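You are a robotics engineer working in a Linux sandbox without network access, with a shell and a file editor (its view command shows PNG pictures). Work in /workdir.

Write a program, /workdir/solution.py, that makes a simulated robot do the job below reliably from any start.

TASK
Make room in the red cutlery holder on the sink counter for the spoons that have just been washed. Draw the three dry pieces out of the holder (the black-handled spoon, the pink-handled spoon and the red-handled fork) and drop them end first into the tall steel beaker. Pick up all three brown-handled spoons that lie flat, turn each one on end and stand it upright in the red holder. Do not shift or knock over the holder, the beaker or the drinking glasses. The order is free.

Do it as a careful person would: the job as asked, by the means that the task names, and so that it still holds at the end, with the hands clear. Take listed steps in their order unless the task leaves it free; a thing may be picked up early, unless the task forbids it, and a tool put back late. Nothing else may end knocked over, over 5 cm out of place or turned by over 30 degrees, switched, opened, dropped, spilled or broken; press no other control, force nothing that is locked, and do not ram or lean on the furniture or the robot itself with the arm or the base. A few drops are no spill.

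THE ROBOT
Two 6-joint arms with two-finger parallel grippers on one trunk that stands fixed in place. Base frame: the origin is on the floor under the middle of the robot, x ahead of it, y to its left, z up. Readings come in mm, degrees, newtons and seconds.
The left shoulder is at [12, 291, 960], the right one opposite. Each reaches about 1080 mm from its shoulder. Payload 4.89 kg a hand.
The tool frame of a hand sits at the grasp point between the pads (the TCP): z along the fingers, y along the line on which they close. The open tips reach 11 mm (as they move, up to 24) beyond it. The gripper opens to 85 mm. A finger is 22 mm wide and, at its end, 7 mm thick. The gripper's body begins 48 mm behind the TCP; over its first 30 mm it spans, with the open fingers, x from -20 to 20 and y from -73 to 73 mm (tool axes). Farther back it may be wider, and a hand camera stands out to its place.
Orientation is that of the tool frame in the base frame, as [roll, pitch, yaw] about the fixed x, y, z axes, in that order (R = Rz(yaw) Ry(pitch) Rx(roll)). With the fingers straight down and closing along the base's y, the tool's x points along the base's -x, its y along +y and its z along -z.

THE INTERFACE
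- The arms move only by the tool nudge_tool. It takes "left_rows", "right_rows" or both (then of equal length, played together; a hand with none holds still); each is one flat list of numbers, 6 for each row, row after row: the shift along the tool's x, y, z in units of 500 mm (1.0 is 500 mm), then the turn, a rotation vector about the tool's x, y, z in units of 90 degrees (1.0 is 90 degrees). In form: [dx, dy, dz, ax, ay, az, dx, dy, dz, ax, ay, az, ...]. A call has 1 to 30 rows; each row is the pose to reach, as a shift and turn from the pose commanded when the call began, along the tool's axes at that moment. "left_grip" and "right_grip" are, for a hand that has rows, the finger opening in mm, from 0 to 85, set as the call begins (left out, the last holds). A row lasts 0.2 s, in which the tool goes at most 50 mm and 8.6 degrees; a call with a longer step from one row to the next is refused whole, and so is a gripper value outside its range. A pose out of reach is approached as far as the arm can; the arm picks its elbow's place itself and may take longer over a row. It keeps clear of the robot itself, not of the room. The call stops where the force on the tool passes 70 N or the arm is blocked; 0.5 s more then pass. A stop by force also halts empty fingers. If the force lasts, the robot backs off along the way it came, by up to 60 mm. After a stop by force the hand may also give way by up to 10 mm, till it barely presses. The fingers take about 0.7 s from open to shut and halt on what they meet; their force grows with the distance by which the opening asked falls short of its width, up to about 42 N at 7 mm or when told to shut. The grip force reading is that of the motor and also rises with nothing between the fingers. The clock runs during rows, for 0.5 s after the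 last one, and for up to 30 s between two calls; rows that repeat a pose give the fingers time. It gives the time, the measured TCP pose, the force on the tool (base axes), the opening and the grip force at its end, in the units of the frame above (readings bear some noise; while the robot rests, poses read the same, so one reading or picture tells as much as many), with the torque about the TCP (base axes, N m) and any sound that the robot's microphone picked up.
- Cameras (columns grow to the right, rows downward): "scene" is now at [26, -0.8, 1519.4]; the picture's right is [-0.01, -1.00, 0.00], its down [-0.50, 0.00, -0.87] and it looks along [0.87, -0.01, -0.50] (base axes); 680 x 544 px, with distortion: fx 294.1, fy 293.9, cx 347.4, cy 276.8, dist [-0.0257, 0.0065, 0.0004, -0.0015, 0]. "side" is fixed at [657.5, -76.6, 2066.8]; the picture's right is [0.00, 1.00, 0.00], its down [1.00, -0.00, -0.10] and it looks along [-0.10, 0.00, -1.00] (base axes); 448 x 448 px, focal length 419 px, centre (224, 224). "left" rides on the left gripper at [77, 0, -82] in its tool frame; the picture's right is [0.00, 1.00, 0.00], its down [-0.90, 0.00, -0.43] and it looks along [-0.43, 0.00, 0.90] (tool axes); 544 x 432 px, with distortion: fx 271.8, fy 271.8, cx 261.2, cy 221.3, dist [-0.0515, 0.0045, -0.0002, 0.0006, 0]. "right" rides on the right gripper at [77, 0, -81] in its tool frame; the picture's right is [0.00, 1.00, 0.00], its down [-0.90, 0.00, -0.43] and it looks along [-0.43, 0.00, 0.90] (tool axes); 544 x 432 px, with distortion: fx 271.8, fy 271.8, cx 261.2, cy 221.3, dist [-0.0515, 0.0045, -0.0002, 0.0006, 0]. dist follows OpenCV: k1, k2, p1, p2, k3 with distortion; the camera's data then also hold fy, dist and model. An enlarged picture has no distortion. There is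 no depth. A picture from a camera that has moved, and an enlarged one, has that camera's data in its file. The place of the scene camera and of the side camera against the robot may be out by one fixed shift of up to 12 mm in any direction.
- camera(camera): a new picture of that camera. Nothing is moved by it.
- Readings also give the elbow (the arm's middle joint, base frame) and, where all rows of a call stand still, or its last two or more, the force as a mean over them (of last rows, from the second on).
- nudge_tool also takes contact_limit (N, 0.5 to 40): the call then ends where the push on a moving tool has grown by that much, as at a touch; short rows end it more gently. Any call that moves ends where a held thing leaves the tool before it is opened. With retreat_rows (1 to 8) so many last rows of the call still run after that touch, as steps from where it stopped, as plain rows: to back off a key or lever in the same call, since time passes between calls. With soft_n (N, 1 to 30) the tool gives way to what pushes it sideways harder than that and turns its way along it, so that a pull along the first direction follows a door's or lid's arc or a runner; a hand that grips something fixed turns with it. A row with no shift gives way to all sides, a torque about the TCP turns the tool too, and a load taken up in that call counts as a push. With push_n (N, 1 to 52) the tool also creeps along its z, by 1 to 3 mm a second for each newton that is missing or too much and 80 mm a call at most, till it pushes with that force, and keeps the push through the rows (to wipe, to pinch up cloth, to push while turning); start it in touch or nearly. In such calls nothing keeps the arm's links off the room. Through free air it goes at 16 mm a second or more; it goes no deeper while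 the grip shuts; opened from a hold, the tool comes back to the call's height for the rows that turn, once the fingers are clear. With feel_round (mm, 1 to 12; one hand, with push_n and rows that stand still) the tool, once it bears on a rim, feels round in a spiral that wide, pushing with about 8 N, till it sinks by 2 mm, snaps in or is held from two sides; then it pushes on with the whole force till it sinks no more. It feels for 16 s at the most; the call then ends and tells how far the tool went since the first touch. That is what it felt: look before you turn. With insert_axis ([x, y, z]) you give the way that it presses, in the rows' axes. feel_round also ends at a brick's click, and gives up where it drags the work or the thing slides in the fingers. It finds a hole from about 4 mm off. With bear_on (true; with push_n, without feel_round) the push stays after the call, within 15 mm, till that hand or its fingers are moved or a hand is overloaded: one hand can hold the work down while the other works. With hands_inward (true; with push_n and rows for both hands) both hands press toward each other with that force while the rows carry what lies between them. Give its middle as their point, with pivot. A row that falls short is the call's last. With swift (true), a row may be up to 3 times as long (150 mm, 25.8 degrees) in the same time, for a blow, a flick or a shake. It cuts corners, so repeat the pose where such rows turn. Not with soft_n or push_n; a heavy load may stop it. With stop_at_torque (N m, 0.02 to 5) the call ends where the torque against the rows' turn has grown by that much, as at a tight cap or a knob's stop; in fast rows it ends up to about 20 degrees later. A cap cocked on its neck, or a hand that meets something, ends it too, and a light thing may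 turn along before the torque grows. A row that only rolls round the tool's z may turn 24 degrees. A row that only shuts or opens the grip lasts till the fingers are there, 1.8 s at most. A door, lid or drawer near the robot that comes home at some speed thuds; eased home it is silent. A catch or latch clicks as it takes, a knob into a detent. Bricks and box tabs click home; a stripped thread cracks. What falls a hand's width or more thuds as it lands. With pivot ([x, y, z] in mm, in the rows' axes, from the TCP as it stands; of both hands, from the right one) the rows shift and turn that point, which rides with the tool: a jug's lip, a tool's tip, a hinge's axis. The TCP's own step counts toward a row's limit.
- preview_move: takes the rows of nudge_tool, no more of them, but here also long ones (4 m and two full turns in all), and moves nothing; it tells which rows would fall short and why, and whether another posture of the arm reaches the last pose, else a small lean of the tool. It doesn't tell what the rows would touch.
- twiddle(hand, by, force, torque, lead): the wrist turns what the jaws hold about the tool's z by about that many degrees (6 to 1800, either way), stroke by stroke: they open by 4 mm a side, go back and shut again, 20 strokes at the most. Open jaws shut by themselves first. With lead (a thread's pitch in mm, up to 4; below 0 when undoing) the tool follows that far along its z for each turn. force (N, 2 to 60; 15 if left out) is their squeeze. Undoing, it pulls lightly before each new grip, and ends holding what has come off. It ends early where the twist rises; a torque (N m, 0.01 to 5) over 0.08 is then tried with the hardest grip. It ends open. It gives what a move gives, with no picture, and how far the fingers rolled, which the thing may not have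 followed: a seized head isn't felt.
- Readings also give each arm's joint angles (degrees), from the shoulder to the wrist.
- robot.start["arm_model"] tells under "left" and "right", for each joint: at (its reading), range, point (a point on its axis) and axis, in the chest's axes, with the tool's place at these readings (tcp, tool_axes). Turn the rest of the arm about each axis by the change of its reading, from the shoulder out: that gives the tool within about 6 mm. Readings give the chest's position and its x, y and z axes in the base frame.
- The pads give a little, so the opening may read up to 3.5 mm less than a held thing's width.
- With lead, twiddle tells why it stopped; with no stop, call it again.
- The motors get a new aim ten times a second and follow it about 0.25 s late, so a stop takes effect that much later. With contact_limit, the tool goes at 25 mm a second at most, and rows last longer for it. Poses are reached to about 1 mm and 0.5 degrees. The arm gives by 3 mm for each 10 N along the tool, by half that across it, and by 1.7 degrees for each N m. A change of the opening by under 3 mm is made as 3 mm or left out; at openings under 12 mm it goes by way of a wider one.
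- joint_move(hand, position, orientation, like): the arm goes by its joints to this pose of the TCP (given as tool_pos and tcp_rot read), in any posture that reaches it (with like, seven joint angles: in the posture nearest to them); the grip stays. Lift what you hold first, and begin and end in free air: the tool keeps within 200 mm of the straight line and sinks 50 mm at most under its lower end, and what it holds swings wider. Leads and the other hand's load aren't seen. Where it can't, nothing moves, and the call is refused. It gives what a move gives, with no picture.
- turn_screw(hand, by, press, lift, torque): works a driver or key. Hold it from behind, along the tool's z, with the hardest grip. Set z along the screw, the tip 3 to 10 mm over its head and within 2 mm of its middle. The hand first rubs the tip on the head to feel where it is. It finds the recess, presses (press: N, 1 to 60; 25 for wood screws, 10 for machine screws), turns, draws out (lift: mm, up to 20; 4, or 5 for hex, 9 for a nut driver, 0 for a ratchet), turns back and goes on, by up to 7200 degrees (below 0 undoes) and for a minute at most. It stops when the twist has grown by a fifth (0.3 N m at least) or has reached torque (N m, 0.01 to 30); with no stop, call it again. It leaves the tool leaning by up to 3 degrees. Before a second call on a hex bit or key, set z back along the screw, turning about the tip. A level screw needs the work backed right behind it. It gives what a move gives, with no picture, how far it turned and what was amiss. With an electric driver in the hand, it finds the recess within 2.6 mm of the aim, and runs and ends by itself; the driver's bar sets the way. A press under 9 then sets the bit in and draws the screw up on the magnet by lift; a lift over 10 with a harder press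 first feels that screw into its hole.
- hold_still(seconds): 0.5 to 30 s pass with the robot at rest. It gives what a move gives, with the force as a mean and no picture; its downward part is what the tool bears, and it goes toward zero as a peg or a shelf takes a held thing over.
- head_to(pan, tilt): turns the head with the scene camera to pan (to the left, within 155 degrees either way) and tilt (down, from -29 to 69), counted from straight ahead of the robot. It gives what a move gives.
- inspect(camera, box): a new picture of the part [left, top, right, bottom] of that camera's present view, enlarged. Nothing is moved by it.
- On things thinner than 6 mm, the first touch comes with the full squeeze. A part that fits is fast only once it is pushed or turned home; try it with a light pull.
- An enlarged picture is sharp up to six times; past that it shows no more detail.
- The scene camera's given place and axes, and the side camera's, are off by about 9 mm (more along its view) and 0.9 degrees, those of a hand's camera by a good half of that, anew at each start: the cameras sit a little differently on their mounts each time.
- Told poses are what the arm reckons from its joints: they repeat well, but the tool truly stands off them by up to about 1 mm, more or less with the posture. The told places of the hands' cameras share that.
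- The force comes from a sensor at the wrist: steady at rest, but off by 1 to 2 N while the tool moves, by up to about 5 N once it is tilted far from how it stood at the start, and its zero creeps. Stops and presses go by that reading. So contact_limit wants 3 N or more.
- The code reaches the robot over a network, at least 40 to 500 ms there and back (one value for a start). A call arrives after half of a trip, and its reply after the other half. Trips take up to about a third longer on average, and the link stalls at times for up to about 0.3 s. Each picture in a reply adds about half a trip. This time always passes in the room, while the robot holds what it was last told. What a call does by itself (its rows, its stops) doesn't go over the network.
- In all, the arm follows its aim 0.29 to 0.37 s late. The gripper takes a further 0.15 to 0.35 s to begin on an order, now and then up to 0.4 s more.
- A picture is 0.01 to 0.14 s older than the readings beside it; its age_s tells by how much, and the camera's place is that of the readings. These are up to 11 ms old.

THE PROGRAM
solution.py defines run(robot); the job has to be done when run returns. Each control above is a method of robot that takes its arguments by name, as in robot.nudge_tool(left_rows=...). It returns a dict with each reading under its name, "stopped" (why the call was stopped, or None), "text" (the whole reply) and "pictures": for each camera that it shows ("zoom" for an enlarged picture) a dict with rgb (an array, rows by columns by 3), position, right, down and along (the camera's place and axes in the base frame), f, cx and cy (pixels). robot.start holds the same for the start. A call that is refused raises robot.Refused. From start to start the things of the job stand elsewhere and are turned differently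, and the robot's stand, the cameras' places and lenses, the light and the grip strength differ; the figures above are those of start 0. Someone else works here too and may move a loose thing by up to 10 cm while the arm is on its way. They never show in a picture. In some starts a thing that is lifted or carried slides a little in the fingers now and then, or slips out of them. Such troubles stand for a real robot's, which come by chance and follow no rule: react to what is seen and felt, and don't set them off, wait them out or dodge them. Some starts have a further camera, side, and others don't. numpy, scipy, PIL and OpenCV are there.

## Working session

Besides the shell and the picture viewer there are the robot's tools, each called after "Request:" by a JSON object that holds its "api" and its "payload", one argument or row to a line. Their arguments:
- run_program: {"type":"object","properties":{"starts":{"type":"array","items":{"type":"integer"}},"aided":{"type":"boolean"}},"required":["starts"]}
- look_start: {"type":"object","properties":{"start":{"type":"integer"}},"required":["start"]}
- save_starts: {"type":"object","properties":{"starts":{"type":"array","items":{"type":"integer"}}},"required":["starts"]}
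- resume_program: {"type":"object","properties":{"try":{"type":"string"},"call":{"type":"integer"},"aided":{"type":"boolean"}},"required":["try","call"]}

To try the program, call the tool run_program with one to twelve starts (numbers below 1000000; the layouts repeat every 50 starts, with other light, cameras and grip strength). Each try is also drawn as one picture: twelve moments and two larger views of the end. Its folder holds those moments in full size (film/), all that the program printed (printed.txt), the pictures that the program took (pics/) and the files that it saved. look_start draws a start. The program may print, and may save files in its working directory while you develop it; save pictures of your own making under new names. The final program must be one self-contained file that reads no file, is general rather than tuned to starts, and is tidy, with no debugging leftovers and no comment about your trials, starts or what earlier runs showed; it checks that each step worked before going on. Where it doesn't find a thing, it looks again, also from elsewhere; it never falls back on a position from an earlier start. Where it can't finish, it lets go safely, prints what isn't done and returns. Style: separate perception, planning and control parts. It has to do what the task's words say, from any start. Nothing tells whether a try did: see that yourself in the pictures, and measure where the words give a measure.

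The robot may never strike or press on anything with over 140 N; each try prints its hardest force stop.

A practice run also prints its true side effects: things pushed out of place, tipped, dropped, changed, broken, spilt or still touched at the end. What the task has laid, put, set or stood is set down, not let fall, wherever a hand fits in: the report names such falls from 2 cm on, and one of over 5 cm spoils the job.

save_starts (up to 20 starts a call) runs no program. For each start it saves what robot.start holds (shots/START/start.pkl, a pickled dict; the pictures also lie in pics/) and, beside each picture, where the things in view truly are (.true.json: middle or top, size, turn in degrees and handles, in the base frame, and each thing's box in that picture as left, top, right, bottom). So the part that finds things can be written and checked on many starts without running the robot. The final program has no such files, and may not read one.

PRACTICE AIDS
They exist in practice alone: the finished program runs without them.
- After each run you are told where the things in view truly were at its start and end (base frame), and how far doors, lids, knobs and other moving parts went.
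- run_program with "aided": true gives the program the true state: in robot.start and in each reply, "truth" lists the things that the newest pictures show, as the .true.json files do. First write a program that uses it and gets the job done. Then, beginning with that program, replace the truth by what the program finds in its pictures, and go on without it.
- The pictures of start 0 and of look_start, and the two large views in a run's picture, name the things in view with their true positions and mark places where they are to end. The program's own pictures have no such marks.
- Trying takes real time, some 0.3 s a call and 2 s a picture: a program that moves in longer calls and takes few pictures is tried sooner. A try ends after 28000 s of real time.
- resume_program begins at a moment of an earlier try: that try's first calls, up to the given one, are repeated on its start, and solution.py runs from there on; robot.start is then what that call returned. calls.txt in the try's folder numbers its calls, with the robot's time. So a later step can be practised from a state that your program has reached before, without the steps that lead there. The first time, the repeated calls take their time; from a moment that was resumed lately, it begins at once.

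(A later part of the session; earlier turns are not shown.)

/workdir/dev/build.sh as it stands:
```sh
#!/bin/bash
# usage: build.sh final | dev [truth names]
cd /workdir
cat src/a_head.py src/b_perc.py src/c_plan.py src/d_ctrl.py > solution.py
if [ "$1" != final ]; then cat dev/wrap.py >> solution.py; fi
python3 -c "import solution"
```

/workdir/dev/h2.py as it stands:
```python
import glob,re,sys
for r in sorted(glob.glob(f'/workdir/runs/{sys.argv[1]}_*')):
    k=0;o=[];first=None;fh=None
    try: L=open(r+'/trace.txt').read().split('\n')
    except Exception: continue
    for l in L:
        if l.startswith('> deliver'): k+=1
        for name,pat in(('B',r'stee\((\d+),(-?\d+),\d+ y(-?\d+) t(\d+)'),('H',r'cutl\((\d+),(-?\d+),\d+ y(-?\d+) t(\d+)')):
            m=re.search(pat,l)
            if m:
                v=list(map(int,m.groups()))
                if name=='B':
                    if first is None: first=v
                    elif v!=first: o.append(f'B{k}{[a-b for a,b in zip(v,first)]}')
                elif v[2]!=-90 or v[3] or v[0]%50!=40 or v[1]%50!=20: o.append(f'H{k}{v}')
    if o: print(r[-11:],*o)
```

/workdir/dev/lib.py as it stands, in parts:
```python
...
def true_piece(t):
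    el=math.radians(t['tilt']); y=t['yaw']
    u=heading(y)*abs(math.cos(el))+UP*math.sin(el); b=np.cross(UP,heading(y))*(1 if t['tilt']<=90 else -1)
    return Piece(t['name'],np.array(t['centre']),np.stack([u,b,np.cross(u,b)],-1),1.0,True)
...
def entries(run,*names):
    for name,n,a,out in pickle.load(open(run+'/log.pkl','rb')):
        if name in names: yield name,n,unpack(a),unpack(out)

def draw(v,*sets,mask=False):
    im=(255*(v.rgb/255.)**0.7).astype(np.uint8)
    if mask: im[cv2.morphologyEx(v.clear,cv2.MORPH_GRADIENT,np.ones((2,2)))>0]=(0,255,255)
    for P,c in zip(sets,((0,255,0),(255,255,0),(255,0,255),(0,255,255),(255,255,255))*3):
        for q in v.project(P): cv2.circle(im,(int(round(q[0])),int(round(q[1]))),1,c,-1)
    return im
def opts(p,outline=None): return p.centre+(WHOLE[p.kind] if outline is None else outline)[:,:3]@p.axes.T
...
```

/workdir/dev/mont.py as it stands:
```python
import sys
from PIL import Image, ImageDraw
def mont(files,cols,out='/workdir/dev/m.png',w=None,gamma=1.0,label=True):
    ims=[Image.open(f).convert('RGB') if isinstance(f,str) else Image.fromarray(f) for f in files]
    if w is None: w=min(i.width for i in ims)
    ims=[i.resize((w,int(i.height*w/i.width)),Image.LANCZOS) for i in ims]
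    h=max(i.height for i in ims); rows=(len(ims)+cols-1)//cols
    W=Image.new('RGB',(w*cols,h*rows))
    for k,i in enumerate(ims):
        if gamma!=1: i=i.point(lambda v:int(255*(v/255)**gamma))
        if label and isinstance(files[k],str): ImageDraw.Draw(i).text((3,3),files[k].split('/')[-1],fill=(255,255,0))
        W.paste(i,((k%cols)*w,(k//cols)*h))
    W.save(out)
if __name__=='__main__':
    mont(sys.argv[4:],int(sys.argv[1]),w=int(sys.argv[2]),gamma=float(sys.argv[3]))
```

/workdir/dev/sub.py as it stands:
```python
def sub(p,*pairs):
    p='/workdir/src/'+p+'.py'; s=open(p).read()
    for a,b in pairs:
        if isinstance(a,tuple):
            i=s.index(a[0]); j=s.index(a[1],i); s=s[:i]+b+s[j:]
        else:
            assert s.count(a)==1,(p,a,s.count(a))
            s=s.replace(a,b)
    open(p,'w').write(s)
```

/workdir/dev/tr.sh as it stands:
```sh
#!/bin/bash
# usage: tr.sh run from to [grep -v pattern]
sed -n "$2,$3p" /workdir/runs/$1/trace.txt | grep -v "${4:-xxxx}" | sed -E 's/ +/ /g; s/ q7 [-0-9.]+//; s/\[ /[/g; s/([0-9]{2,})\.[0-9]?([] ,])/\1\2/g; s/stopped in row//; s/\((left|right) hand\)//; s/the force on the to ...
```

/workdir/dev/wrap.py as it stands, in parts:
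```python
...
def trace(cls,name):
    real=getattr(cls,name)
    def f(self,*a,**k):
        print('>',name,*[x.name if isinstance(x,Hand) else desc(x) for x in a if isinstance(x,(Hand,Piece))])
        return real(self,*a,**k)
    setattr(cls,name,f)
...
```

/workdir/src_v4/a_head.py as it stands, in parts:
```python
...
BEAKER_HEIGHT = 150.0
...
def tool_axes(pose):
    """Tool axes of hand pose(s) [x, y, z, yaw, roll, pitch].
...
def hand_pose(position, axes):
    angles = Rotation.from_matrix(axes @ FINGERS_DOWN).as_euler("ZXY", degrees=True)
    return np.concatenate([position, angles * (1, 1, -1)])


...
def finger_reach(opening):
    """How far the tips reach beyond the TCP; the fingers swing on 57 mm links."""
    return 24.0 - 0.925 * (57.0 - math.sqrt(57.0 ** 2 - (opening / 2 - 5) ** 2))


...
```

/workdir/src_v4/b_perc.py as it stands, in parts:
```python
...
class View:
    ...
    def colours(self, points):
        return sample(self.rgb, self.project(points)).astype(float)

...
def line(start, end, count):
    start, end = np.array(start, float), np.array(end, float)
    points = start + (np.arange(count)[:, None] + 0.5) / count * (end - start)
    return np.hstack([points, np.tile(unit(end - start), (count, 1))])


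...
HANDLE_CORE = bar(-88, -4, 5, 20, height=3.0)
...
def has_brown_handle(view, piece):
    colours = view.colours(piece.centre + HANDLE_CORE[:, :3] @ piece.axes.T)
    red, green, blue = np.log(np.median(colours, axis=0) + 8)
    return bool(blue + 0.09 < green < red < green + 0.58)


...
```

```bash
cd /workdir/dev && cat > s13.py <<'EOF'
from lib import *
r='/workdir/runs/026_start76'; ims=[]
for name,n,a,out in entries(r,'find_held','has_brown_handle'):
    if name=='find_held' and n in(57,):
        v,prior,pivot=a; T=[true_piece(t) for t in v.truth if t['name']=='spoon']; t=min(T,key=lambda t:np.linalg.norm(t.centre-prior.centre))
        ims.append(draw(v,opts(prior))); ims.append(draw(v)); print([x for x in v.truth if x['name']=='spoon'],v.hand_pose)
    if name=='has_brown_handle':
        v,p=a; c=np.median(v.colours(p.centre+HANDLE_CORE[:,:3]@p.axes.T),axis=0); l=np.log(c+8); print(n,c,np.round(l[0]-l[1],2),np.round(l[1]-l[2],2),out); last=v.rgb; 
        if len(ims)==2: ims.append(v.rgb)
ims.append(last)
mont(ims,2,w=544)
EOF
python3 s13.py
```

```text
[{'name': 'spoon', 'centre': [765.0, 4.0, 1016.0], 'size': [185.0, 30.0, 8.0], 'yaw': -6.0, 'tilt': 82, 'foot_top_z': [924.0, 1109.0]}, {'name': 'spoon', 'centre': [732.0, 68.0, 1211.0], 'size': [185.0, 30.0, 8.0], 'yaw': -64.0, 'tilt': 90, 'foot_top_z': [1117.0, 1304.0]}, {'name': 'spoon', 'centre': [679.0, 356.0, 927.0], 'size': [185.0, 30.0, 8.0], 'yaw': 143.0, 'tilt': 0, 'foot_top_z': [923.0, 931.0]}, {'name': 'spoon', 'centre': [550.0, 32.0, 924.0], 'size': [185.0, 30.0, 8.0], 'yaw': -129.0, 'tilt': 0, 'foot_top_z': [920.0, 928.0]}, {'name': 'spoon', 'centre': [543.0, -113.0, 924.0], 'size': [185.0, 30.0, 8.0], 'yaw': -24.0, 'tilt': 0, 'foot_top_z': [920.0, 928.0]}] [ 727.1   53.6 1311.6   44.2   -0.1   57.8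]
219 [62.  41.  26.5] 0.36 0.35 True
245 [70. 47. 31.] 0.35 0.34 True
284 [57.  37.  24.5] 0.37 0.33 True
309 [32.  29.  25.5] 0.08 0.1 True
```

View /workdir/dev/m.png

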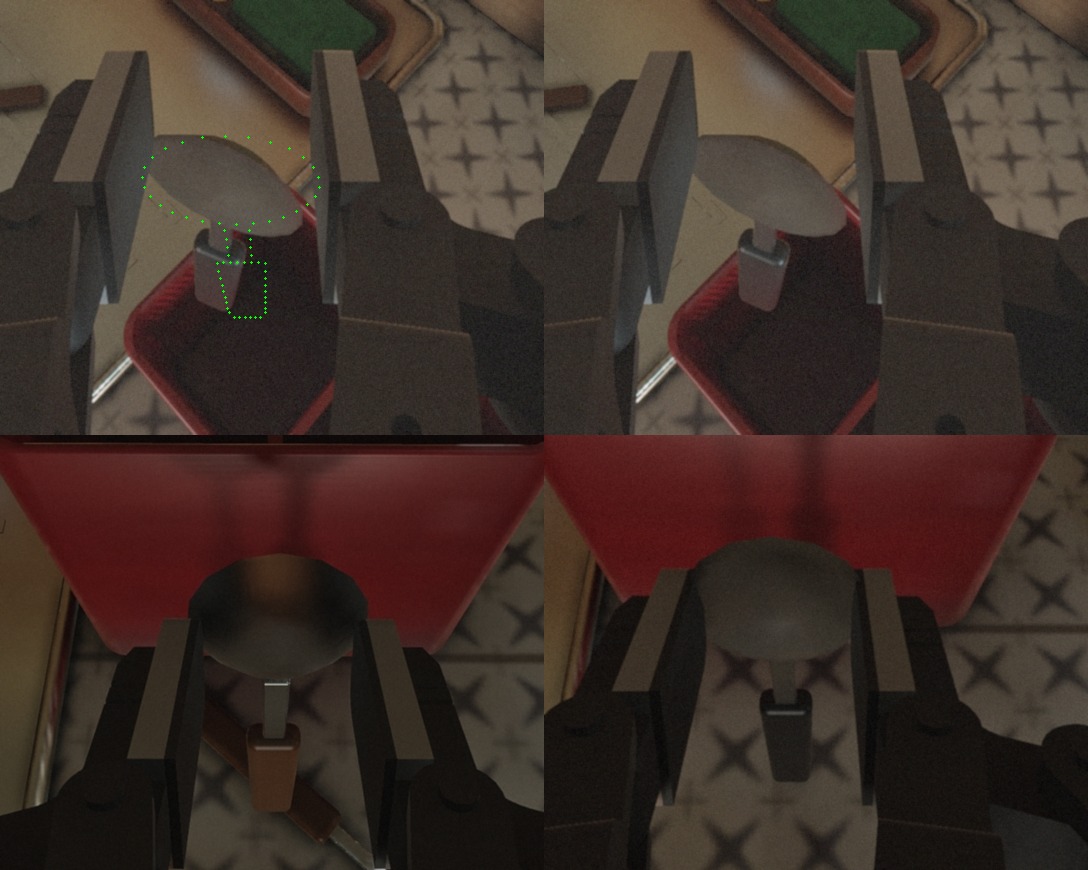

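```bash
cd /workdir/dev && cat > s14.py <<'EOF'
from lib import *
rows=[]
for r in sorted(glob.glob('/workdir/runs/0[12]*_*')):
    if not os.path.exists(r+'/log.pkl') or int(r.split('/')[-1][:3])<13: continue
    try:
      for name,n,a,out in entries(r,'find_held'):
        if out is None: continue
        v=a[0]; p=out
        c=np.median(v.colours(p.centre+HANDLE_CORE[:,:3]@p.axes.T),axis=0)
        # finger side facing the camera
        o=v.hand_opening; tip=finger_reach(o)
        pts=np.array([(11,s*(o/2+d),tip-b) for s in(-1,1) for d in(2,3,4) for b in range(6,30,3)])
        f=np.median(v.colours(v.hand_pose[:3]+pts@tool_axes(v.hand_pose).T),axis=0)
        rows.append((r[-11:],n,p.kind,p.washed,c,f,v.hand_pose.copy(),p.score))
    except Exception as e: print(r,e)
pickle.dump(rows,open('colours.pkl','wb')); print(len(rows))
EOF
python3 s14.py; cat > s15.py <<'EOF'
from lib import *
rows=pickle.load(open('colours.pkl','rb'))
ims=[]
for norm in(0,1):
    im=np.full((600,600,3),255,np.uint8)
    P=lambda a,b:(int(100+a*400),int(350-b*500))
    for t in np.arange(-0.2,1.21,0.1): cv2.line(im,P(t,-1),P(t,1),(0,0,0) if abs(t)<.01 else (225,225,225))
    for t in np.arange(-0.5,0.71,0.1): cv2.line(im,P(-1,t),P(2,t),(0,0,0) if abs(t)<.01 else (225,225,225))
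    for r,n,k,w,c,f,pose,s in rows:
        if k!='spoon': continue
        l=np.log(c+8)-norm*np.log(f+8)
        front=pose[2]<1200
        cv2.circle(im,P(l[0]-l[1],l[1]-l[2]),3,(200,100,0) if w else (0,0,255),-1 if front else 1)
    ims.append(im)
mont(ims,2,w=600)
EOF
python3 s15.py; cd ..; W=170 dev/tr.sh 026_start71 64 100 'find_holder'
```

```text
744
 #54 t114 r [798 89 1151 12 -0.7 52] o 38 F [1.4, 0.8, 0.7] 
 #55 t117 r [818 95 1110 13 -1.2 52 ] o 38 F [1.6, 0.9, 0.5] 
 #56 t119 r [818 95 1110 13 -1.2 52 ] o 29 F [1.3, 1.0, 0.6] 
 #57 t122 r [769 110 1308 3. 0. 72 ] o 29 F [2.4, 0.8, 0.6] 
> deliver
 T spoo(789,110,1212 y141 t91 f1120)
 find_held 0.3s spoon[788 110 1207] y115 e90 s0.65 was spoon[786 111 1210] y3 e90 s0.91
 #59 t127 r [624 -57 1144 -44 -0.1 44] o 29 F [2.0, -0.3, 1.1] 
 #60 t131 r [598 -151 1152 -120 0.1 25 ] o 29 F [0.1, -1.3, 0.5] 
 T spoo(627,-101,1073 y-120 t44 f1006)
 find_beaker 0.3s [538 -255 1070] 
 #62 t136 r [585 -155 1185 -70 -0.1 33] o 29 F [0.8, -1.1, 0.7] 
 #63 t139 r [523 -239 1310 -15 0. 71] o 29 F [2.4, 0.5, 1.4] 
 T spoo(541,-246,1214 y128 t90 f1121)
 find_held 0.3s spoon[541 -245 1208] y170 e90 s0.76 was spoon[541 -245 1209] y83 e90 s0.65
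 #65 t141 r [524 -239 1312 -14 0.1 71] o 29 F [2.5, 0.9, 1.1] 
 #66 t145 r [538 -244 1220 -15 -0.1 68] o 29 F [2.5, 0.4, 1.3] 
 #67 t147 r [540 -244 1199 -14 0.1 66] o 29 F [2.7, 0.6, 2.8]  7 : TOUCH
Setback: something was in the way 79 mm above the goal
 #68 t150 r [541 -244 1339 -14 0. 66] o 29 F [2.3, 0.4, 0.9] 
> deliver
 T spoo(540,-260,1007 y-35 t61 f924) spoo(551,-248,1241 y-11 t85 f1148)
 find_held 0.3s spoon[550 -248 1234] y-13 e84 s0.72 was spoon[550 -248 1235] y-14 e84 s0.76
 #70 t156 r [598 -150 1153 -120 0.1 25 ] o 29 F [-0.4, -1.2, 0.8] 
 T spoo(628,-101,1073 y-120 t43 f1006)
 find_beaker 0.3s [538 -255 1070] 
 #72 t160 r [584 -155 1197 -64 -0.1 37] o 29 F [1.2, -0.9, 0.8] 
 #73 t163 r [505 -245 1312 -15 0.2 72 ] o 29 F [2.4, 0.6, 1.2] 
 T spoo(524,-251,1216 y151 t91 f1123)
 find_held 0.3s spoon[524 -251 1209] y-162 e90 s0.70 was spoon[524 -251 1209] y-173 e90 s0.72
 #75 t165 r [506 -245 1312 -15 0.2 72] o 29 F [2.3, 0.6, 1.4] 
 #76 t170 r [518 -249 1220 -15 -0.5 67] o 29 F [2.5, 0.5, 1.5] 
 #77 t174 r [531 -253 1133 -15 0.2 63] o 29 F [2.5, 0.4, 0.8] 
 #78 t177 r [532 -252 1114 -15 0.4 63] o 29 F [2.4, 0.5, 2.2]  13 : TOUCH
 T spoo(555,-259,1012 y-53 t68 f923) spoo(536,-254,1016 y-16 t82 f924)
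 find_beaker 0.3s None 
 #80 t179 r [532 -252 1114 -15 -0.1 63] o 38 F [2.2, 0.5, 1.8] 
```

View /workdir/dev/m.png

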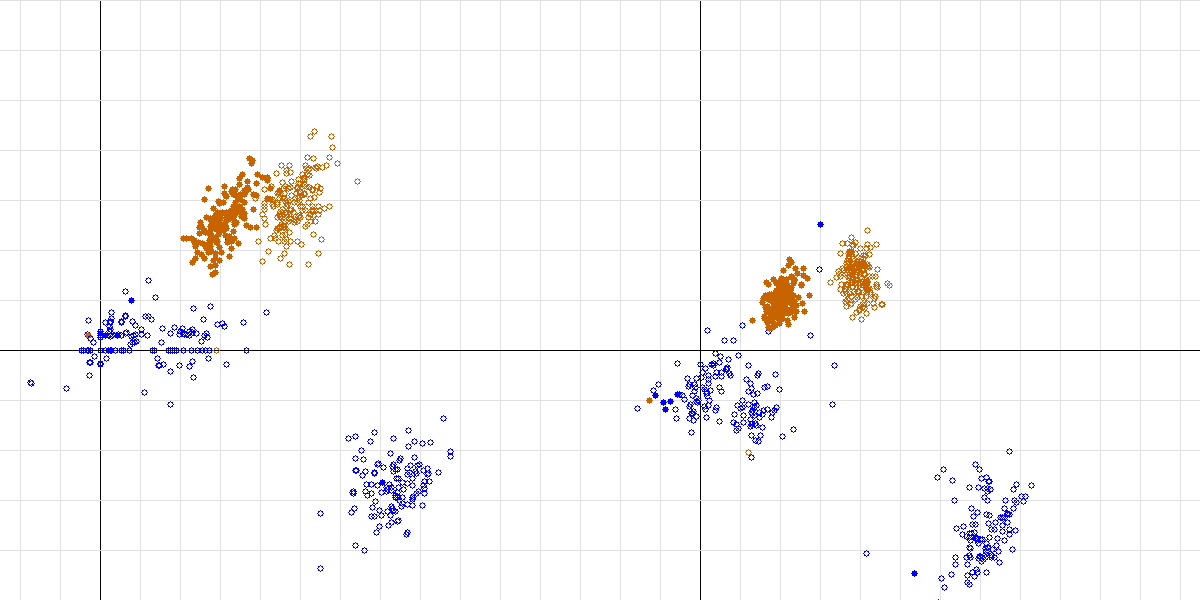

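```bash
cd /workdir/dev && python3 - <<'EOF'
from sub import sub
sub('b_perc',('''def has_brown_handle(view, piece):
''','''def has_brown_handle(view, piece):
    """Brown is much redder than black, in any light, and has less blue in it than pink."""
'''),('blue + 0.09 < green < red < green + 0.58','red > blue + 0.31 and green > blue + 0.03'))
EOF
cd ..; W=170 dev/tr.sh 026_start72 30 110 'find_holder' | grep -v 'find_beaker' | cut -c1-140; W=170 dev/tr.sh 026_start71 30 56 'find_holder' | cut -c1-140
```

```text
 find_standing 3.4s spoon[751 -11 1013] y15 e70 s0.92; spoon[739 -48 1010] y-1 e66 s0.85 
 #30 t61 r [614 -13 1135 -7.9 0. 47] o 39 F [0.3, 1.5, -1.3] 
 #31 t63 r [739 -51 1150 4.3 -0.7 52] o 39 F [1.7, 0.6, -0.3] 
 #32 t67 r [762 -49 1108 4.3 -0.6 51] o 39 F [0.6, 0.4, -0.7] 
 #33 t68 r [762 -49 1108 4.3 -0.6 51] o 30 F [0.3, 0.5, -0.7] 
 #34 t72 r [716 -69 1308 -6. 0. 76] o 30 F [2.3, 2.8, -1.8] 
> deliver
 T spoo(737,-68,1211 y-128 t91 f1118)
 find_held 0.3s spoon[736 -67 1208] y-128 e87 s0.72 was spoon[735 -71 1209] y176 e89 s0.85
 #36 t78 r [577 -199 1125 -45 -0.1 49] o 30 F [0.8, 2.4, -2.1] 
 #37 t82 r [555 -272 1153 -120 0. 24] o 30 F [0.1, 1.0, -1.2] 
 T spoo(590,-220,1077 y-124 t41 f1013)
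 #39 t86 r [573 -297 1198 -72 -0.2 39] o 30 F [0.3, 2.2, -3.4] 
 #40 t90 r [474 -381 1310 -29 0.2 74] o 30 F [1.8, 3.9, -1.6] 
 T spoo(492,-387,1212 y-124 t90 f1119)
 find_held 0.3s spoon[491 -386 1209 ] y-116 e88 s0.83 was spoon[490 -386 1210] y-119 e87 s0.72
 #42 t92 r [473 -380 1312 -30 -0.1 74] o 30 F [1.4, 3.6, -1.7] 
 #43 t96 r [492 -391 1219 -29 -0.1 68] o 30 F [1.6, 3.4, -1.5] 
 #44 t101 r [508 -400 1133 -29 0.1 62] o 30 F [1.6, 2.8, -1.1] 
 #45 t104 r [509 -400 1115 -30 0.1 62] o 30 F [1.7, 2.4, -0.3]  12 : TOUCH
 T spoo(508,-396,1015 y-40 t78 f924)
 #47 t106 r [509 -400 1115 -29 0.1 62] o 40 F [1.1, 2.8, -0.7] 
 #48 t107 r [478 -383 1170 -30 0.1 62] o 40 F [1.8, 2.8, -1.6] 
> draw
 #49 t111 r [609 -63 1092 6. 0. 65] o 85 F [1.1, 1.1, -0.4] 
 T spoo(498,-380,1007 y-39 t61 f924)
 #51 t114 r [614 -12 1134 -7.8 -0.2 47] o 85 F [0.8, 0.9, -0.9] 
 find_standing 3.8s spoon[751 -11 1013] y14 e70 s0.92; fork[769 -46 1017] y-2 e80 s0.82 
 #53 t122 r [614 -13 1134 -7.7 -0.1 47] o 38 F [0.6, 0.9, -0.7] 
 #54 t124 r [748 -7.5 1151 10 -1.6 44] o 38 F [0.2, 0.1, 0.0] 
 #55 t127 r [770 -3.3 1110 10 -1.6 45] o 38 F [1.1, 0.2, -1.3] 
 #56 t129 r [770 -3.4 1110 10 -1.1 45] o 30 F [0.7, 0.1, -1.0] 
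 #57 t132 r [721 11 1307 0.6 -0.5 65 ] o 30 F [1.0, 1.5, -1.1] 
> deliver
 T spoo(737,9,1210 y101 t90 f1117)
 find_held 0.3s spoon[736 8.7 1205] y90 e88 s0.62 was spoon[735 11 1209] y70 e89 s0.92
 #59 t137 r [644 -87 1262 -69 -0.1 41] o 30 F [0.2, 3.0, -2.5] 
 #60 t140 r [556 -271 1152 -119 0. 25 ] o 30 F [0.7, 1.7, -1.1] 
 T spoo(579,-227,1067 y-118 t50 f994)
 #62 t146 r [490 -356 1313 -30 -0.1 65 ] o 30 F [1.6, 3.6, -1.5] 
 T spoo(503,-367,1216 y77 t90 f1123)
 find_held 0.3s spoon[502 -366 1211 ] y61 e89 s0.72 was spoon[502 -366 1211] y59 e88 s0.62
 #64 t148 r [490 -357 1313 -29 -0.1 65] o 30 F [2.2, 3.3, -1.3] 
 #65 t152 r [502 -364 1221 -29 -0.1 61 ] o 30 F [0.9, 2.8, -1.1] 
 #66 t154 r [505 -367 1199 -30 0.1 60 ] o 30 F [2.4, 2.9, 0.1]  7 : TOUCH
Setback: something was in the way 79 mm above the goal
 #67 t157 r [505 -366 1339 -30 0.2 59] o 30 F [1.0, 2.5, -2.1] 
> deliver
 T spoo(497,-380,1007 y-40 t61 f924) spoo(511,-371,1240 y-22 t85 f1148)
 find_held 0.3s spoon[509 -370 1235] y-21 e84 s0.72 was spoon[510 -371 1235] y-22 e85 s0.72
 #69 t162 r [555 -271 1153 -120 -0.3 25] o 30 F [-0.2, 1.4, -0.9] 
 T spoo(579,-227,1068 y-118 t50 f995)
 #71 t168 r [469 -359 1312 -29 0.4 65] o 30 F [1.3, 2.7, -2.9] 
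 T spoo(484,-369,1214 y111 t91 f1122)
 find_held 0.3s spoon[484 -369 1209] y78 e89 s0.66 was spoon[483 -368 1209] y79 e89 s0.72
 #73 t170 r [470 -357 1313 -29 -0.2 65] o 30 F [1.3, 3.1, -1.9] 
 #74 t174 r [482 -365 1222 -30 0. 61] o 30 F [1.2, 1.7, -1.6] 
 #75 t179 r [494 -372 1135 -29 0. 57] o 30 F [1.3, 2.7, -2.3] 
 #76 t182 r [494 -371 1115 -29 0. 57] o 30 F [1.4, 2.7, 0.0]  12 : TOUCH
 T spoo(512,-391,1014 y-37 t73 f924) spoo(496,-374,1016 y-25 t82 f924)
 #78 t184 r [494 -371 1115 -29 0. 57] o 38 F [1.2, 3.0, -0.7] 
 #79 t186 r [463 -354 1170 -29 0. 57] o 38 F [1.4, 2.0, -2.3] 
> draw
 #80 t189 r [609 -62 1094 5.9 0.1 65] o 85 F [1.5, 1.3, -1.0] 
 T spoo(511,-391,1014 y-38 t73 f924) spoo(508,-378,1014 y-29 t73 f923)
 #82 t194 r [615 -13 1134 -7.5 -0.2 47] o 85 F [1.4, 0.9, -1.3] 
 find_standing 2.1s fork[769 -46 1017] y-0 e80 s0.84 
 #84 t199 r [615 -13 1133 -7.5 -0.2 47] o 28 F [1.7, 0.8, -1.3] 
 #85 t201 r [749 -46 1153 -0.8 -0.1 52] o 28 F [1.4, 1.1, -1.3] 
 #86 t204 r [772 -46 1110 -0.3 -0.1 52] o 28 F [0.3, 1.6, -0.4] 
 #87 t205 r [771 -46 1110 -0.3 -0.1 52] o 19 F [-0.1, 1.7, -0.1] 
 find_standing 3.6s spoon[802 88 1012] y16 e70 s0.91; spoon[789 51 1010] y-2 e67 s0.86 
 #30 t56 r [665 87 1134 -8. -0.1 47] o 38 F [1.8, 1.0, 0.6] 
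 #31 t58 r [788 49 1149 2.1 -1. 52] o 38 F [1.2, 1.4, 0.7] 
 #32 t61 r [811 51 1107 2. -1. 52] o 38 F [1.8, 0.9, 0.7] 
 #33 t63 r [810 51 1107 2. -1. 52] o 30 F [1.6, 1.2, 0.9] 
 #34 t66 r [769 32 1307 -7.7 -0.2 74] o 30 F [2.7, 1.3, 1.2] 
> deliver
 T spoo(787,32,1211 y-86 t90 f1118)
 find_held 0.3s spoon[786 32 1207] y-78 e88 s0.74 was spoon[785 30 1209] y18 e90 s0.86
 #36 t71 r [658 -73 1246 -69 -0.2 33] o 30 F [1.0, 0.1, 0.9] 
 #37 t74 r [598 -150 1152 -119 -0.1 24] o 30 F [-0.2, -1.1, 1.0] 
 T spoo(632,-97,1075 y-122 t40 f1013)
 find_beaker 0.3s [538 -255 1070] 
 #39 t79 r [620 -155 1196 -64 -0.2 39] o 30 F [1.2, -1.0, 0.4] 
 #40 t82 r [518 -263 1309 -14 0.1 75] o 30 F [3.0, 0.8, 1.4] 
 T spoo(538,-266,1213 y-113 t90 f1120)
 find_held 0.3s spoon[538 -266 1206] y-95 e88 s0.83 was spoon[537 -265 1209] y-105 e88 s0.74
 #42 t84 r [517 -262 1313 -15 -0.3 75] o 30 F [2.7, 0.7, 1.0] 
 #43 t88 r [537 -267 1220 -14 0. 69] o 30 F [2.5, 0.7, 1.5] 
 #44 t93 r [556 -273 1134 -14 0. 63] o 30 F [2.3, 0.7, 1.0] 
 #45 t96 r [556 -272 1114 -14 0. 63] o 29 F [2.6, 0.5, 1.9]  13 : TOUCH
 T spoo(556,-270,1015 y-23 t78 f924)
 find_beaker 0.4s None 
 #47 t98 r [556 -272 1114 -14 0. 63] o 39 F [2.5, 0.4, 1.5] 
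 #48 t99 r [522 -262 1169 -15 -0. 63] o 39 F [2.7, 0.4, 0.6] 
> draw
```

```bash
cd /workdir && grep -n -A12 'def beaker_targets' src_v2/c_plan.py | tail -9; cat > dev/s16.py <<'EOF'
import glob,re,math
import numpy as np
for r in sorted(glob.glob('/workdir/runs/01[3-7]_*')+glob.glob('/workdir/runs/02[4-9]_*')):
    try: L=open(r+'/trace.txt').read().split('\n')
    except Exception: continue
    B=None; seq=[]
    for l in L:
        m=re.search(r'stee\((\d+),(-?\d+)',l)
        if m: B=np.array(list(map(int,m.groups())))
        if l.strip().startswith('T') and B is not None:
            P=[(k,*map(int,v)) for k,*v in re.findall(r'(spoo|fork)\((\d+),(-?\d+),(\d+) y(-?\d+) t(\d+) f(\d+)\)',l)]
            P=[p for p in P if math.dist(p[1:3],B)<45 and p[6]<930]
            if len(P)==1:
                k,x,y,z,yaw,t,f=P[0]; c=math.cos(math.radians(t)); foot=np.array([x,y])-92.5*c*np.array([math.cos(math.radians(yaw)),math.sin(math.radians(yaw))])-B
                seq.append(f't{t} r{foot@[math.cos(math.radians(yaw)),math.sin(math.radians(yaw))]:.0f}')
    print(r[-11:].replace('start',''),seq[0] if seq else '',seq[1] if len(seq)>1 else '',[l[30:36] for l in L if 'in the way' in l] or '',end=' | ')
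EOF
python3 dev/s16.py
```

```text
470-    """
471-    rim, count = arm.scene.beaker, len(DRY_PIECES) - len(arm.scene.dry)
472-    spots = [(6, -9, 0), (2, 9, 0), (-13, 0, 0), (-6, -18, 0), (-6, 18, 0)]
473-    leans = (8, 12) if count else (12, 8)
474-    for spot in spots[count:] + spots[:count]:
475-        ways = []
476-        for lean, yaw in itertools.product(leans, arm.side * np.array([30, 15, 45, 0, 60, 75, 90, -15, -30])):
477-            over = rim + yaw_axes(yaw) @ spot - BEAKER_HEIGHT * UP
478-            ways.append((over + CARRY_HEIGHT * UP, over + BEAKER_FLOOR * UP, yaw, (lean, 0)))
013_10 t82 r-2 t74 r-4  | 013_12 t82 r-4 t61 r-41 ['way 79'] | 013_14 t82 r-2 t75 r-3  | 013_17 t82 r-2 t73 r-6  | 013_20 t82 r-2 t73 r-5  | /013_5 t83 r1 t75 r-1  | /013_7 t82 r-3 t72 r-8  | /013_8 t81 r-3 t73 r-6  | 014_13 t83 r0 t74 r-4  | 014_15 t82 r-1 t74 r-3  | 014_16 t82 r-3 t74 r-4  | /014_2 t82 r-3 t73 r-6  | /014_3 t82 r-2 t61 r-40  | /014_4 t82 r-3 t61 r-40 ['way 79'] | /014_6 t82 r-4 t73 r-6  | /015_1 t83 r13 t82 r13  | 015_11 t82 r13 t81 r12  | 015_18 t83 r13 t82 r12  | 015_19 t82 r13 t82 r13  | 015_21 t82 r13 t83 r7  | /015_9 t91 r-32 t91 r-31  | 016_22 t87 r14 t82 r-14  | 016_23 t82 r13 t80 r13  | 016_24 t119 r50 t82 r5 ['way 85'] | 016_25 t82 r14 t82 r15  | 016_26 t82 r13 t81 r11  | 016_27 t82 r14 t79 r10  | 016_28 t82 r13 t82 r14  | 016_29 t83 r17 t83 r-13  | 017_50 t78 r7 t76 r2  | 017_51 t78 r6 t76 r1  | 017_59 t78 r5 t77 r4  | 017_61 t78 r7 t76 r2  | 017_69 t78 r5 t78 r5  | 017_74 t78 r6 t76 r4  | 017_75    | 017_77 t78 r5 t76 r3  | 024_52 t78 r5 t78 r5  | 024_53 t78 r6 t76 r3  | 024_54 t78 r3 t74 r-2  | 024_55 t78 r4 t78 r4  | 024_56 t79 r8 t78 r7  | 024_61 t91 r-34 t82 r-13  | 024_69 t78 r6 t78 r6  | 024_75 t78 r7 t76 r2  | 025_57 t78 r4 t76 r2  | 025_58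 t78 r3 t76 r3  | 025_60 t78 r2 t76 r3  | 025_62 t78 r4 t76 r2  | 025_63 t78 r2 t75 r0  | 025_64 t78 r2 t76 r3  | 025_65 t78 r3 t76 r2  | 025_66 t78 r3 t76 r3  | 026_67 t78 r2 t76 r2  | 026_68 t78 r3 t75 r-0  | 026_70 t78 r1 t75 r1  | 026_71 t78 r3 t61 r-40 ['way 79'] | 026_72 t78 r4 t61 r-40 ['way 79'] | 026_73 t78 r3 t76 r3  | 026_74 t79 r4 t75 r-1  | 026_76 t78 r4 t76 r2  | 
```

```bash
cd /workdir/dev && python3 - <<'EOF'
from sub import sub
sub('c_plan',('spots = [(2, -7), (2, 10),','spots = [(4, -6), (2, 10),'),('BEAKER_RADII[0] - 14 - BEAKER_HEIGHT','BEAKER_RADII[0] - 12 - BEAKER_HEIGHT'))
EOF
cd .. && dev/build.sh dev; W=170 dev/tr.sh 026_start70 126 146 'find_holder' | cut -c1-150;  W=170 dev/tr.sh 026_start73 127 146 'find_holder' | cut -c1-150
```

```text
 T spoo(633,-396,1015 y-29 t76 f924) fork(621,-400,1015 y-27 t75 f924)
 find_lying 1.3s spoonB[606 -20 925] y106 e0 s0.79; spoonB[666 -166 925] y9 e0 s0.74 
 #98 t228 r [559 -29 1035 -0.2 -0.1 25] o 46 F [-0.7, 0.7, 1.4] 
 #99 t233 r [572 11 1012 -127 0. -3.2] o 46 F [-0.6, 0.5, 0.4] 
 #100 t237 r [585 53 990 106 -0.2 -31] o 46 F [0.1, -0.5, 0.3] 
 #101 t240 r [585 53 957 106 -0.2 -32 ] o 46 F [0.1, -0.1, 0.5] 
 #102 t242 r [585 53 944 106 -0.1 -32 ] o 46 F [0.2, -0.6, 0.6]  10 : TOUCH
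 #103 t243 r [584 53 946 106 0.3 -31] o 46 F [0.2, -0.4, -0.2] 
 #104 t245 r [584 53 946 106 0.4 -31] o 0.0 F [0.1, -0.5, 0.0] 
 #105 t247 r [584 53 946 106 0.3 -31] o 46 F [0.0, -0.3, -0.3] 
 #106 t248 r [585 53 989 106 -0.1 -32 ] o 46 F [0.2, -0.2, -0.1] 
Setback: the fingers closed to 0 mm instead of 30 mm
> pick
> view_lying right spoonB[606 -20 925] y106 e0 s0.79
 #107 t251 r [636 -70 1037 120 -0.2 24] o 85 F [-0.2, 1.2, -1.1] 
 T spoo(575,-67,924 y105 t0 f920)
 find_lying 1.3s spoonB[666 -166 925] y9 e0 s0.71; spoonB[771 119 925] y167 e0 s0.68; spoonB[575 -67 925] y105 e0 s0.58 
 #109 t254 r [604 -118 1036 120 0.2 24] o 85 F [-0.5, 1.2, -0.9] 
 find_lying 1.2s spoonB[575 -67 925] y105 e0 s0.75; spoonB[665 -165 925] y9 e0 s0.56 
 #111 t257 r [604 -118 1036 120 0.4 24] o 46 F [-0.7, 1.6, -0.9] 
 #112 t260 r [557 6.7 989 104 -0.3 -32] o 46 F [0.2, -0.4, -0.1] 
> view_lying left spoonB[654 178 925 ] y38 e0 s0.68
 #105 t251 l [604 149 1035 29 -0.3 25] o 85 F [-0.2, -0.9, 0.5] 
 find_lying 1.3s spoonB[636 192 924] y39 e0 s0.62 
 #107 t255 l [604 149 1035 29 -0.2 25] o 46 F [-0.2, -1.0, 0.7] 
 #108 t258 l [696 241 988 38 0.1 -32] o 46 F [0.5, 0.7, -1.0] 
 #109 t260 l [696 241 956 38 0.1 -32] o 46 F [0.5, 0.8, -1.0] 
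 #110 t262 l [695 240 946 38 -0.2 -31] o 46 F [-0.4, 0.5, 0.0]  8 : TOUCH
 #111 t263 l [696 240 948 39 0.1 -32] o 46 F [0.3, 0.2, -1.1] 
 #112 t265 l [696 240 948 39 0.1 -32] o 0.0 F [0.4, 0.3, -0.9] 
 #113 t266 l [696 240 948 39 0.2 -32] o 45 F [0.5, 0.5, -0.8] 
 #114 t268 l [696 240 988 38 -0.2 -31] o 45 F [0.6, 0.5, -1.2] 
Setback: the fingers closed to 0 mm instead of 30 mm
> pick
> view_lying left spoonB[636 192 924] y39 e0 s0.62
 #115 t271 l [586 164 1036 29 0.1 25] o 85 F [0.5, -0.6, 0.4] 
 T spoo(722,151,927 y41 t0 f923)
 find_lying 1.3s spoonB[722 150 924] y41 e0 s0.75 
 #117 t274 l [672 121 1035 30 0. 24] o 85 F [-0.6, -0.8, 0.6] 
 find_lying 1.2s spoonB[722 151 924] y41 e0 s0.68 
 #119 t278 l [671 120 1035 30 -0.1 24] o 30 F [-0.4, -0.5, 0.6] 
```

Request:
{"api": "run_program", "payload": {
  "starts": [78,79,100,101,102,103,104,105],
  "aided": true
}}

```text
start 78: the program ran to its end; ended at 638 s after 266 calls; force stops 0; side effects: none; picture: runs/027_start78/film.png
truly, at the start (base frame, mm): spoon middle [791.0, 1.0, 1011.0], turned -1.0 degrees; steel beaker middle [566.0, -450.0, 995.0], turned 126.0 degrees; fork middle [823.0, 3.0, 1016.0], turned 0.0 degrees; spoon middle [804.0, 39.0, 1013.0], turned 16.0 degrees; spoon middle [796.0, 371.0, 927.0], turned 94.0 degrees; spoon middle [550.0, 41.0, 924.0], turned 1.0 degrees; spoon middle [553.0, -86.0, 924.0], turned 60.0 degrees
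truly, at the end (base frame, mm): spoon middle [579.0, -473.0, 1015.0], turned -44.0 degrees; steel beaker middle [566.0, -450.0, 995.0], turned 126.0 degrees; fork middle [575.0, -456.0, 1014.0], turned -30.0 degrees; spoon middle [588.0, -451.0, 1015.0], turned -27.0 degrees; spoon middle [805.0, 53.0, 1014.0], turned 2.0 degrees; spoon middle [816.0, 68.0, 1015.0], turned 0.0 degrees; spoon middle [817.0, -29.0, 1015.0], turned 0.0 degrees
truly, parts that move: kitchen tap handle turns from 0 (shut) to 90 (open) degrees: -0 at the start, -0 to -0 on the way, -0 at the end; kitchen tap spout turns from -30 (shut) to 30 (open) degrees: 0 at the start, 0 to 0 on the way, 0 at the end
Setback: a spoon slipped out of the fingers
Setback: a spoon slipped out of the fingers
Setback: a spoon slipped out of the fingers
Done.

start 79: the program ran to its end; ended at 478 s after 211 calls; force stops 0; side effects: none; picture: runs/027_start79/film.png
truly, at the start (base frame, mm): spoon middle [741.0, 1.0, 1011.0], turned -1.0 degrees; steel beaker middle [528.0, -172.0, 995.0], turned 48.0 degrees; fork middle [773.0, 3.0, 1016.0], turned 0.0 degrees; spoon middle [754.0, 38.0, 1013.0], turned 16.0 degrees; spoon middle [624.0, 302.0, 927.0], turned -50.0 degrees; spoon middle [530.0, 60.0, 924.0], turned 0.0 degrees; spoon middle [530.0, -20.0, 924.0], turned 0.0 degrees
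truly, at the end (base frame, mm): spoon middle [551.0, -184.0, 1015.0], turned -16.0 degrees; steel beaker middle [528.0, -172.0, 995.0], turned 48.0 degrees; fork middle [537.0, -176.0, 1015.0], turned -19.0 degrees; spoon middle [550.0, -168.0, 1015.0], turned -18.0 degrees; spoon middle [765.0, 67.0, 1015.0], turned 0.0 degrees; cutlery holder top [740.0, 20.0, 924.0], turned -90.0 degrees; spoon middle [761.0, -27.0, 1014.0], turned 2.0 degrees; spoon middle [756.0, 53.0, 1014.0], turned 4.0 degrees
Done.

start 100: the program ran to its end; ended at 425 s after 191 calls; force stops 0; side effects: none; picture: runs/027_start100/film.png
truly, at the start (base frame, mm): spoon middle [791.0, 1.0, 1011.0], turned -1.0 degrees; steel beaker middle [633.0, -370.0, 995.0], turned -99.0 degrees; fork middle [823.0, 3.0, 1016.0], turned 0.0 degrees; spoon middle [804.0, 38.0, 1013.0], turned 16.0 degrees; spoon middle [721.0, 349.0, 927.0], turned -39.0 degrees; spoon middle [580.0, 60.0, 924.0], turned 0.0 degrees; spoon middle [607.0, -29.0, 924.0], turned -168.0 degrees
truly, at the end (base frame, mm): spoon middle [653.0, -387.0, 1015.0], turned -30.0 degrees; steel beaker middle [633.0, -370.0, 995.0], turned -99.0 degrees; fork middle [642.0, -376.0, 1015.0], turned -31.0 degrees; spoon middle [656.0, -371.0, 1015.0], turned -32.0 degrees; spoon middle [806.0, 52.0, 1015.0], turned 5.0 degrees; cutlery holder top [790.0, 20.0, 924.0], turned -90.0 degrees; spoon middle [815.0, 66.0, 1015.0], turned 0.0 degrees; spoon middle [811.0, -28.0, 1014.0], turned 1.0 degrees
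Done.

start 101: the program ran to its end; ended at 417 s after 191 calls; force stops 0; side effects: none; picture: runs/027_start101/film.png
truly, at the start (base frame, mm): spoon middle [841.0, 1.0, 1011.0], turned -1.0 degrees; steel beaker middle [604.0, -376.0, 995.0], turned -99.0 degrees; fork middle [873.0, 3.0, 1016.0], turned 0.0 degrees; spoon middle [854.0, 39.0, 1013.0], turned 16.0 degrees; spoon middle [764.0, 310.0, 927.0], turned 175.0 degrees; spoon middle [620.0, -96.0, 924.0], turned 14.0 degrees; spoon middle [602.0, -225.0, 924.0], turned 35.0 degrees
truly, at the end (base frame, mm): spoon middle [622.0, -394.0, 1015.0], turned -33.0 degrees; steel beaker middle [604.0, -376.0, 995.0], turned -99.0 degrees; fork middle [612.0, -381.0, 1015.0], turned -31.0 degrees; spoon middle [627.0, -376.0, 1015.0], turned -32.0 degrees; spoon middle [865.0, 68.0, 1015.0], turned 0.0 degrees; spoon middle [856.0, 53.0, 1015.0], turned 4.0 degrees; spoon middle [863.0, -28.0, 1014.0], turned 3.0 degrees
Done.

start 102: the program ran to its end; ended at 529 s after 235 calls; force stops 0; side effects: none; picture: runs/027_start102/film.png
truly, at the start (base frame, mm): spoon middle [791.0, 1.0, 1011.0], turned -1.0 degrees; steel beaker middle [553.0, -383.0, 995.0], turned -109.0 degrees; fork middle [823.0, 3.0, 1016.0], turned 0.0 degrees; spoon middle [804.0, 39.0, 1013.0], turned 16.0 degrees; spoon middle [752.0, 368.0, 927.0], turned -123.0 degrees; cutlery holder top [790.0, 20.0, 924.0], turned -90.0 degrees; spoon middle [562.0, 70.0, 924.0], turned -166.0 degrees; spoon middle [611.0, -37.0, 924.0], turned -8.0 degrees
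truly, at the end (base frame, mm): spoon middle [574.0, -399.0, 1015.0], turned -23.0 degrees; steel beaker middle [553.0, -383.0, 995.0], turned -109.0 degrees; fork middle [577.0, -383.0, 1015.0], turned -31.0 degrees; spoon middle [562.0, -384.0, 1015.0], turned -25.0 degrees; spoon middle [812.0, 66.0, 1014.0], turned -5.0 degrees; cutlery holder top [790.0, 20.0, 924.0], turned -90.0 degrees; spoon middle [816.0, -27.0, 1015.0], turned 0.0 degrees; spoon middle [805.0, 50.0, 1014.0], turned -2.0 degrees
truly, parts that move: kitchen tap handle turns from 0 (shut) to 90 (open) degrees: -0 at the start, -0 to -0 on the way, -0 at the end; kitchen tap spout turns from -30 (shut) to 30 (open) degrees: 0 at the start, 0 to 0 on the way, 0 at the end
Setback: a spoon slipped out of the fingers
Done.

start 103: the program ran to its end; ended at 423 s after 180 calls; force stops 0; side effects: none; picture: runs/027_start103/film.png
truly, at the start (base frame, mm): spoon middle [741.0, 1.0, 1011.0], turned -1.0 degrees; steel beaker middle [535.0, -314.0, 995.0], turned -5.0 degrees; fork middle [773.0, 3.0, 1016.0], turned 0.0 degrees; spoon middle [754.0, 39.0, 1013.0], turned 16.0 degrees; spoon middle [699.0, 290.0, 927.0], turned -136.0 degrees; cutlery holder top [740.0, 20.0, 924.0], turned -90.0 degrees; spoon middle [503.0, 25.0, 924.0], turned -179.0 degrees; spoon middle [546.0, -134.0, 924.0], turned -3.0 degrees; drinking glass middle [760.0, -227.0, 970.0], turned -90.0 degrees
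truly, at the end (base frame, mm): spoon middle [552.0, -333.0, 1015.0], turned -38.0 degrees; steel beaker middle [535.0, -314.0, 995.0], turned -5.0 degrees; fork middle [543.0, -318.0, 1015.0], turned -32.0 degrees; spoon middle [559.0, -313.0, 1015.0], turned -29.0 degrees; spoon middle [754.0, 53.0, 1014.0], turned 1.0 degrees; cutlery holder top [740.0, 20.0, 924.0], turned -90.0 degrees; spoon middle [761.0, 68.0, 1014.0], turned -1.0 degrees; spoon middle [760.0, -24.0, 1014.0], turned 2.0 degrees
Done.

start 104: the program ran to its end; ended at 691 s after 241 calls; force stops 0; side effects: none; picture: runs/027_start104/film.png
truly, at the start (base frame, mm): spoon middle [841.0, 1.0, 1011.0], turned -1.0 degrees; steel beaker middle [580.0, -365.0, 995.0], turned 2.0 degrees; fork middle [873.0, 3.0, 1016.0], turned 0.0 degrees; spoon middle [854.0, 39.0, 1013.0], turned 16.0 degrees; spoon middle [790.0, 327.0, 927.0], turned -12.0 degrees; cutlery holder top [840.0, 20.0, 924.0], turned -90.0 degrees; spoon middle [698.0, -13.0, 924.0], turned 127.0 degrees; spoon middle [565.0, -164.0, 924.0], turned 108.0 degrees
truly, at the end (base frame, mm): spoon middle [599.0, -384.0, 1015.0], turned -29.0 degrees; steel beaker middle [580.0, -365.0, 995.0], turned 2.0 degrees; fork middle [589.0, -371.0, 1015.0], turned -33.0 degrees; spoon middle [603.0, -368.0, 1015.0], turned -33.0 degrees; spoon middle [855.0, 54.0, 1014.0], turned 1.0 degrees; cutlery holder top [840.0, 20.0, 924.0], turned -90.0 degrees; spoon middle [865.0, 68.0, 1015.0], turned 0.0 degrees; spoon middle [862.0, -28.0, 1014.0], turned 0.0 degrees
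truly, parts that move: kitchen tap handle turns from 0 (shut) to 90 (open) degrees: -0 at the start, -0 to -0 on the way, -0 at the end; kitchen tap spout turns from -30 (shut) to 30 (open) degrees: 0 at the start, 0 to 0 on the way, 0 at the end
Setback: a spoon slipped out of the fingers
Setback: a spoon slipped out of the fingers
Done.

start 105: the program ran to its end; ended at 504 s after 220 calls; force stops 0; side effects: none; picture: runs/027_start105/film.png
truly, at the start (base frame, mm): spoon middle [791.0, 1.0, 1011.0], turned -1.0 degrees; steel beaker middle [615.0, -332.0, 995.0], turned 89.0 degrees; fork middle [823.0, 3.0, 1016.0], turned 0.0 degrees; spoon middle [804.0, 38.0, 1013.0], turned 16.0 degrees; spoon middle [606.0, 402.0, 927.0], turned 70.0 degrees; spoon middle [580.0, 60.0, 924.0], turned 0.0 degrees; spoon middle [608.0, -97.0, 924.0], turned -6.0 degrees
truly, at the end (base frame, mm): spoon middle [634.0, -352.0, 1015.0], turned -34.0 degrees; steel beaker middle [618.0, -333.0, 995.0], turned 85.0 degrees; fork middle [626.0, -338.0, 1015.0], turned -33.0 degrees; spoon middle [639.0, -336.0, 1015.0], turned -38.0 degrees; spoon middle [805.0, 50.0, 1014.0], turned -1.0 degrees; cutlery holder top [790.0, 20.0, 924.0], turned -90.0 degrees; spoon middle [812.0, 66.0, 1014.0], turned -6.0 degrees; spoon middle [811.0, -28.0, 1014.0], turned 1.0 degrees
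Done.
```

```bash
cd /workdir && python3 dev/h2.py 027; python3 dev/s16.py | tr '|' '\n' | tail -8 | tr '\n' '|'; echo; W=150 dev/tr.sh 027_start105 1 110 'find_holder' | grep -B12 -A3 'T.*stee' | tail -36
```

```text
27_start105 B1[2, -1, -3, 0] B1[3, -1, -4, 0]
 27_101 t78 r3 t77 r3  | 27_102 t78 r4 t76 r4  | 27_103 t78 r4 t76 r2  | 27_104 t78 r4 t76 r3  | 27_105 t78 r5 t76 r1  | 027_78 t79 r7 t78 r5  | 027_79 t79 r5 t76 r4  | 
 T spoo(791,1,1011 y-1 t67 f924) stee(615,-332,995 y89 t0 f920) fork(823,3,1016 y0 t83 f924) spoo(804,38,1013 y16 t71 f924) spoo(606,402,927 y70 t0 f9
> survey
 #1 t2.4 r [349 -439 1310 -180 -0.2 -0.1] o 85 F [-1.1, 0.1, -0.6] 
 #2 t4.6 l [349 440 1310 179 0.2 -0. ] o 85 F [-0.1, -0.6, 0.0] 
--
 T spoo(787,-18,1211 y-115 t91 f1118)
 find_held 0.3s spoon[787 -18 1207] y-112 e88 s0.70 was spoon[785 -21 1210] y177 e90 s0.79
 #34 t74 r [613 -212 1153 -90 -0.4 24] o 30 F [-1.9, -0.7, -0.4] 
 T spoo(617,-150,1077 y-93 t40 f1014)
 find_beaker 0.2s [615 -333 1070] 
 #36 t79 r [597 -335 1310 -29 0.1 75] o 30 F [-2.3, -3.6, -1.4] 
 T spoo(616,-342,1214 y-133 t91 f1121)
 find_held 0.3s spoon[615 -342 1209] y-131 e88 s0.83 was spoon[614 -342 1209] y-128 e88 s0.70
 #38 t81 r [596 -336 1311 -30 -0.1 75 ] o 30 F [-3.2, -3.5, -1.0] 
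 #39 t86 r [613 -347 1218 -30 -0.1 68] o 30 F [-2.9, -2.4, -0.6] 
 #40 t90 r [631 -357 1129 -30 -0.3 63] o 30 F [-2.8, -2.2, -1.3] 
 #41 t93 r [631 -357 1114 -29 -0.2 63] o 30 F [-2.2, -2.2, -0.8]  10 : TOUCH
 T spoo(631,-354,1016 y-37 t78 f924) stee(617,-333,995 y86 t0 f920)
 find_beaker 0.3s None 
 #43 t95 r [631 -357 1114 -29 -0.3 63] o 38 F [-2.6, -3.0, -1.2] 
 #44 t97 r [601 -340 1169 -30 0.2 62] o 38 F [-2.2, -2.6, -1.3] 
> draw
 #45 t100 r [659 -13 1091 6.3 -0.3 65] o 85 F [-1.6, -2.4, -2.3] 
 T spoo(634,-351,1015 y-33 t76 f924) stee(618,-333,995 y85 t0 f920)
 #47 t103 r [664 34 1135 -7.2 0.2 47] o 85 F [-1.5, -2.4, -1.0] 
 find_standing 3.3s fork[820 2.6 1016] y1 e80 s0.84; spoon[801 37 1011] y15 e69 s0.82 
 #49 t110 r [664 34 1134 -7.3 0.1 47] o 39 F [-1.7, -2.2, -1.1] 
```

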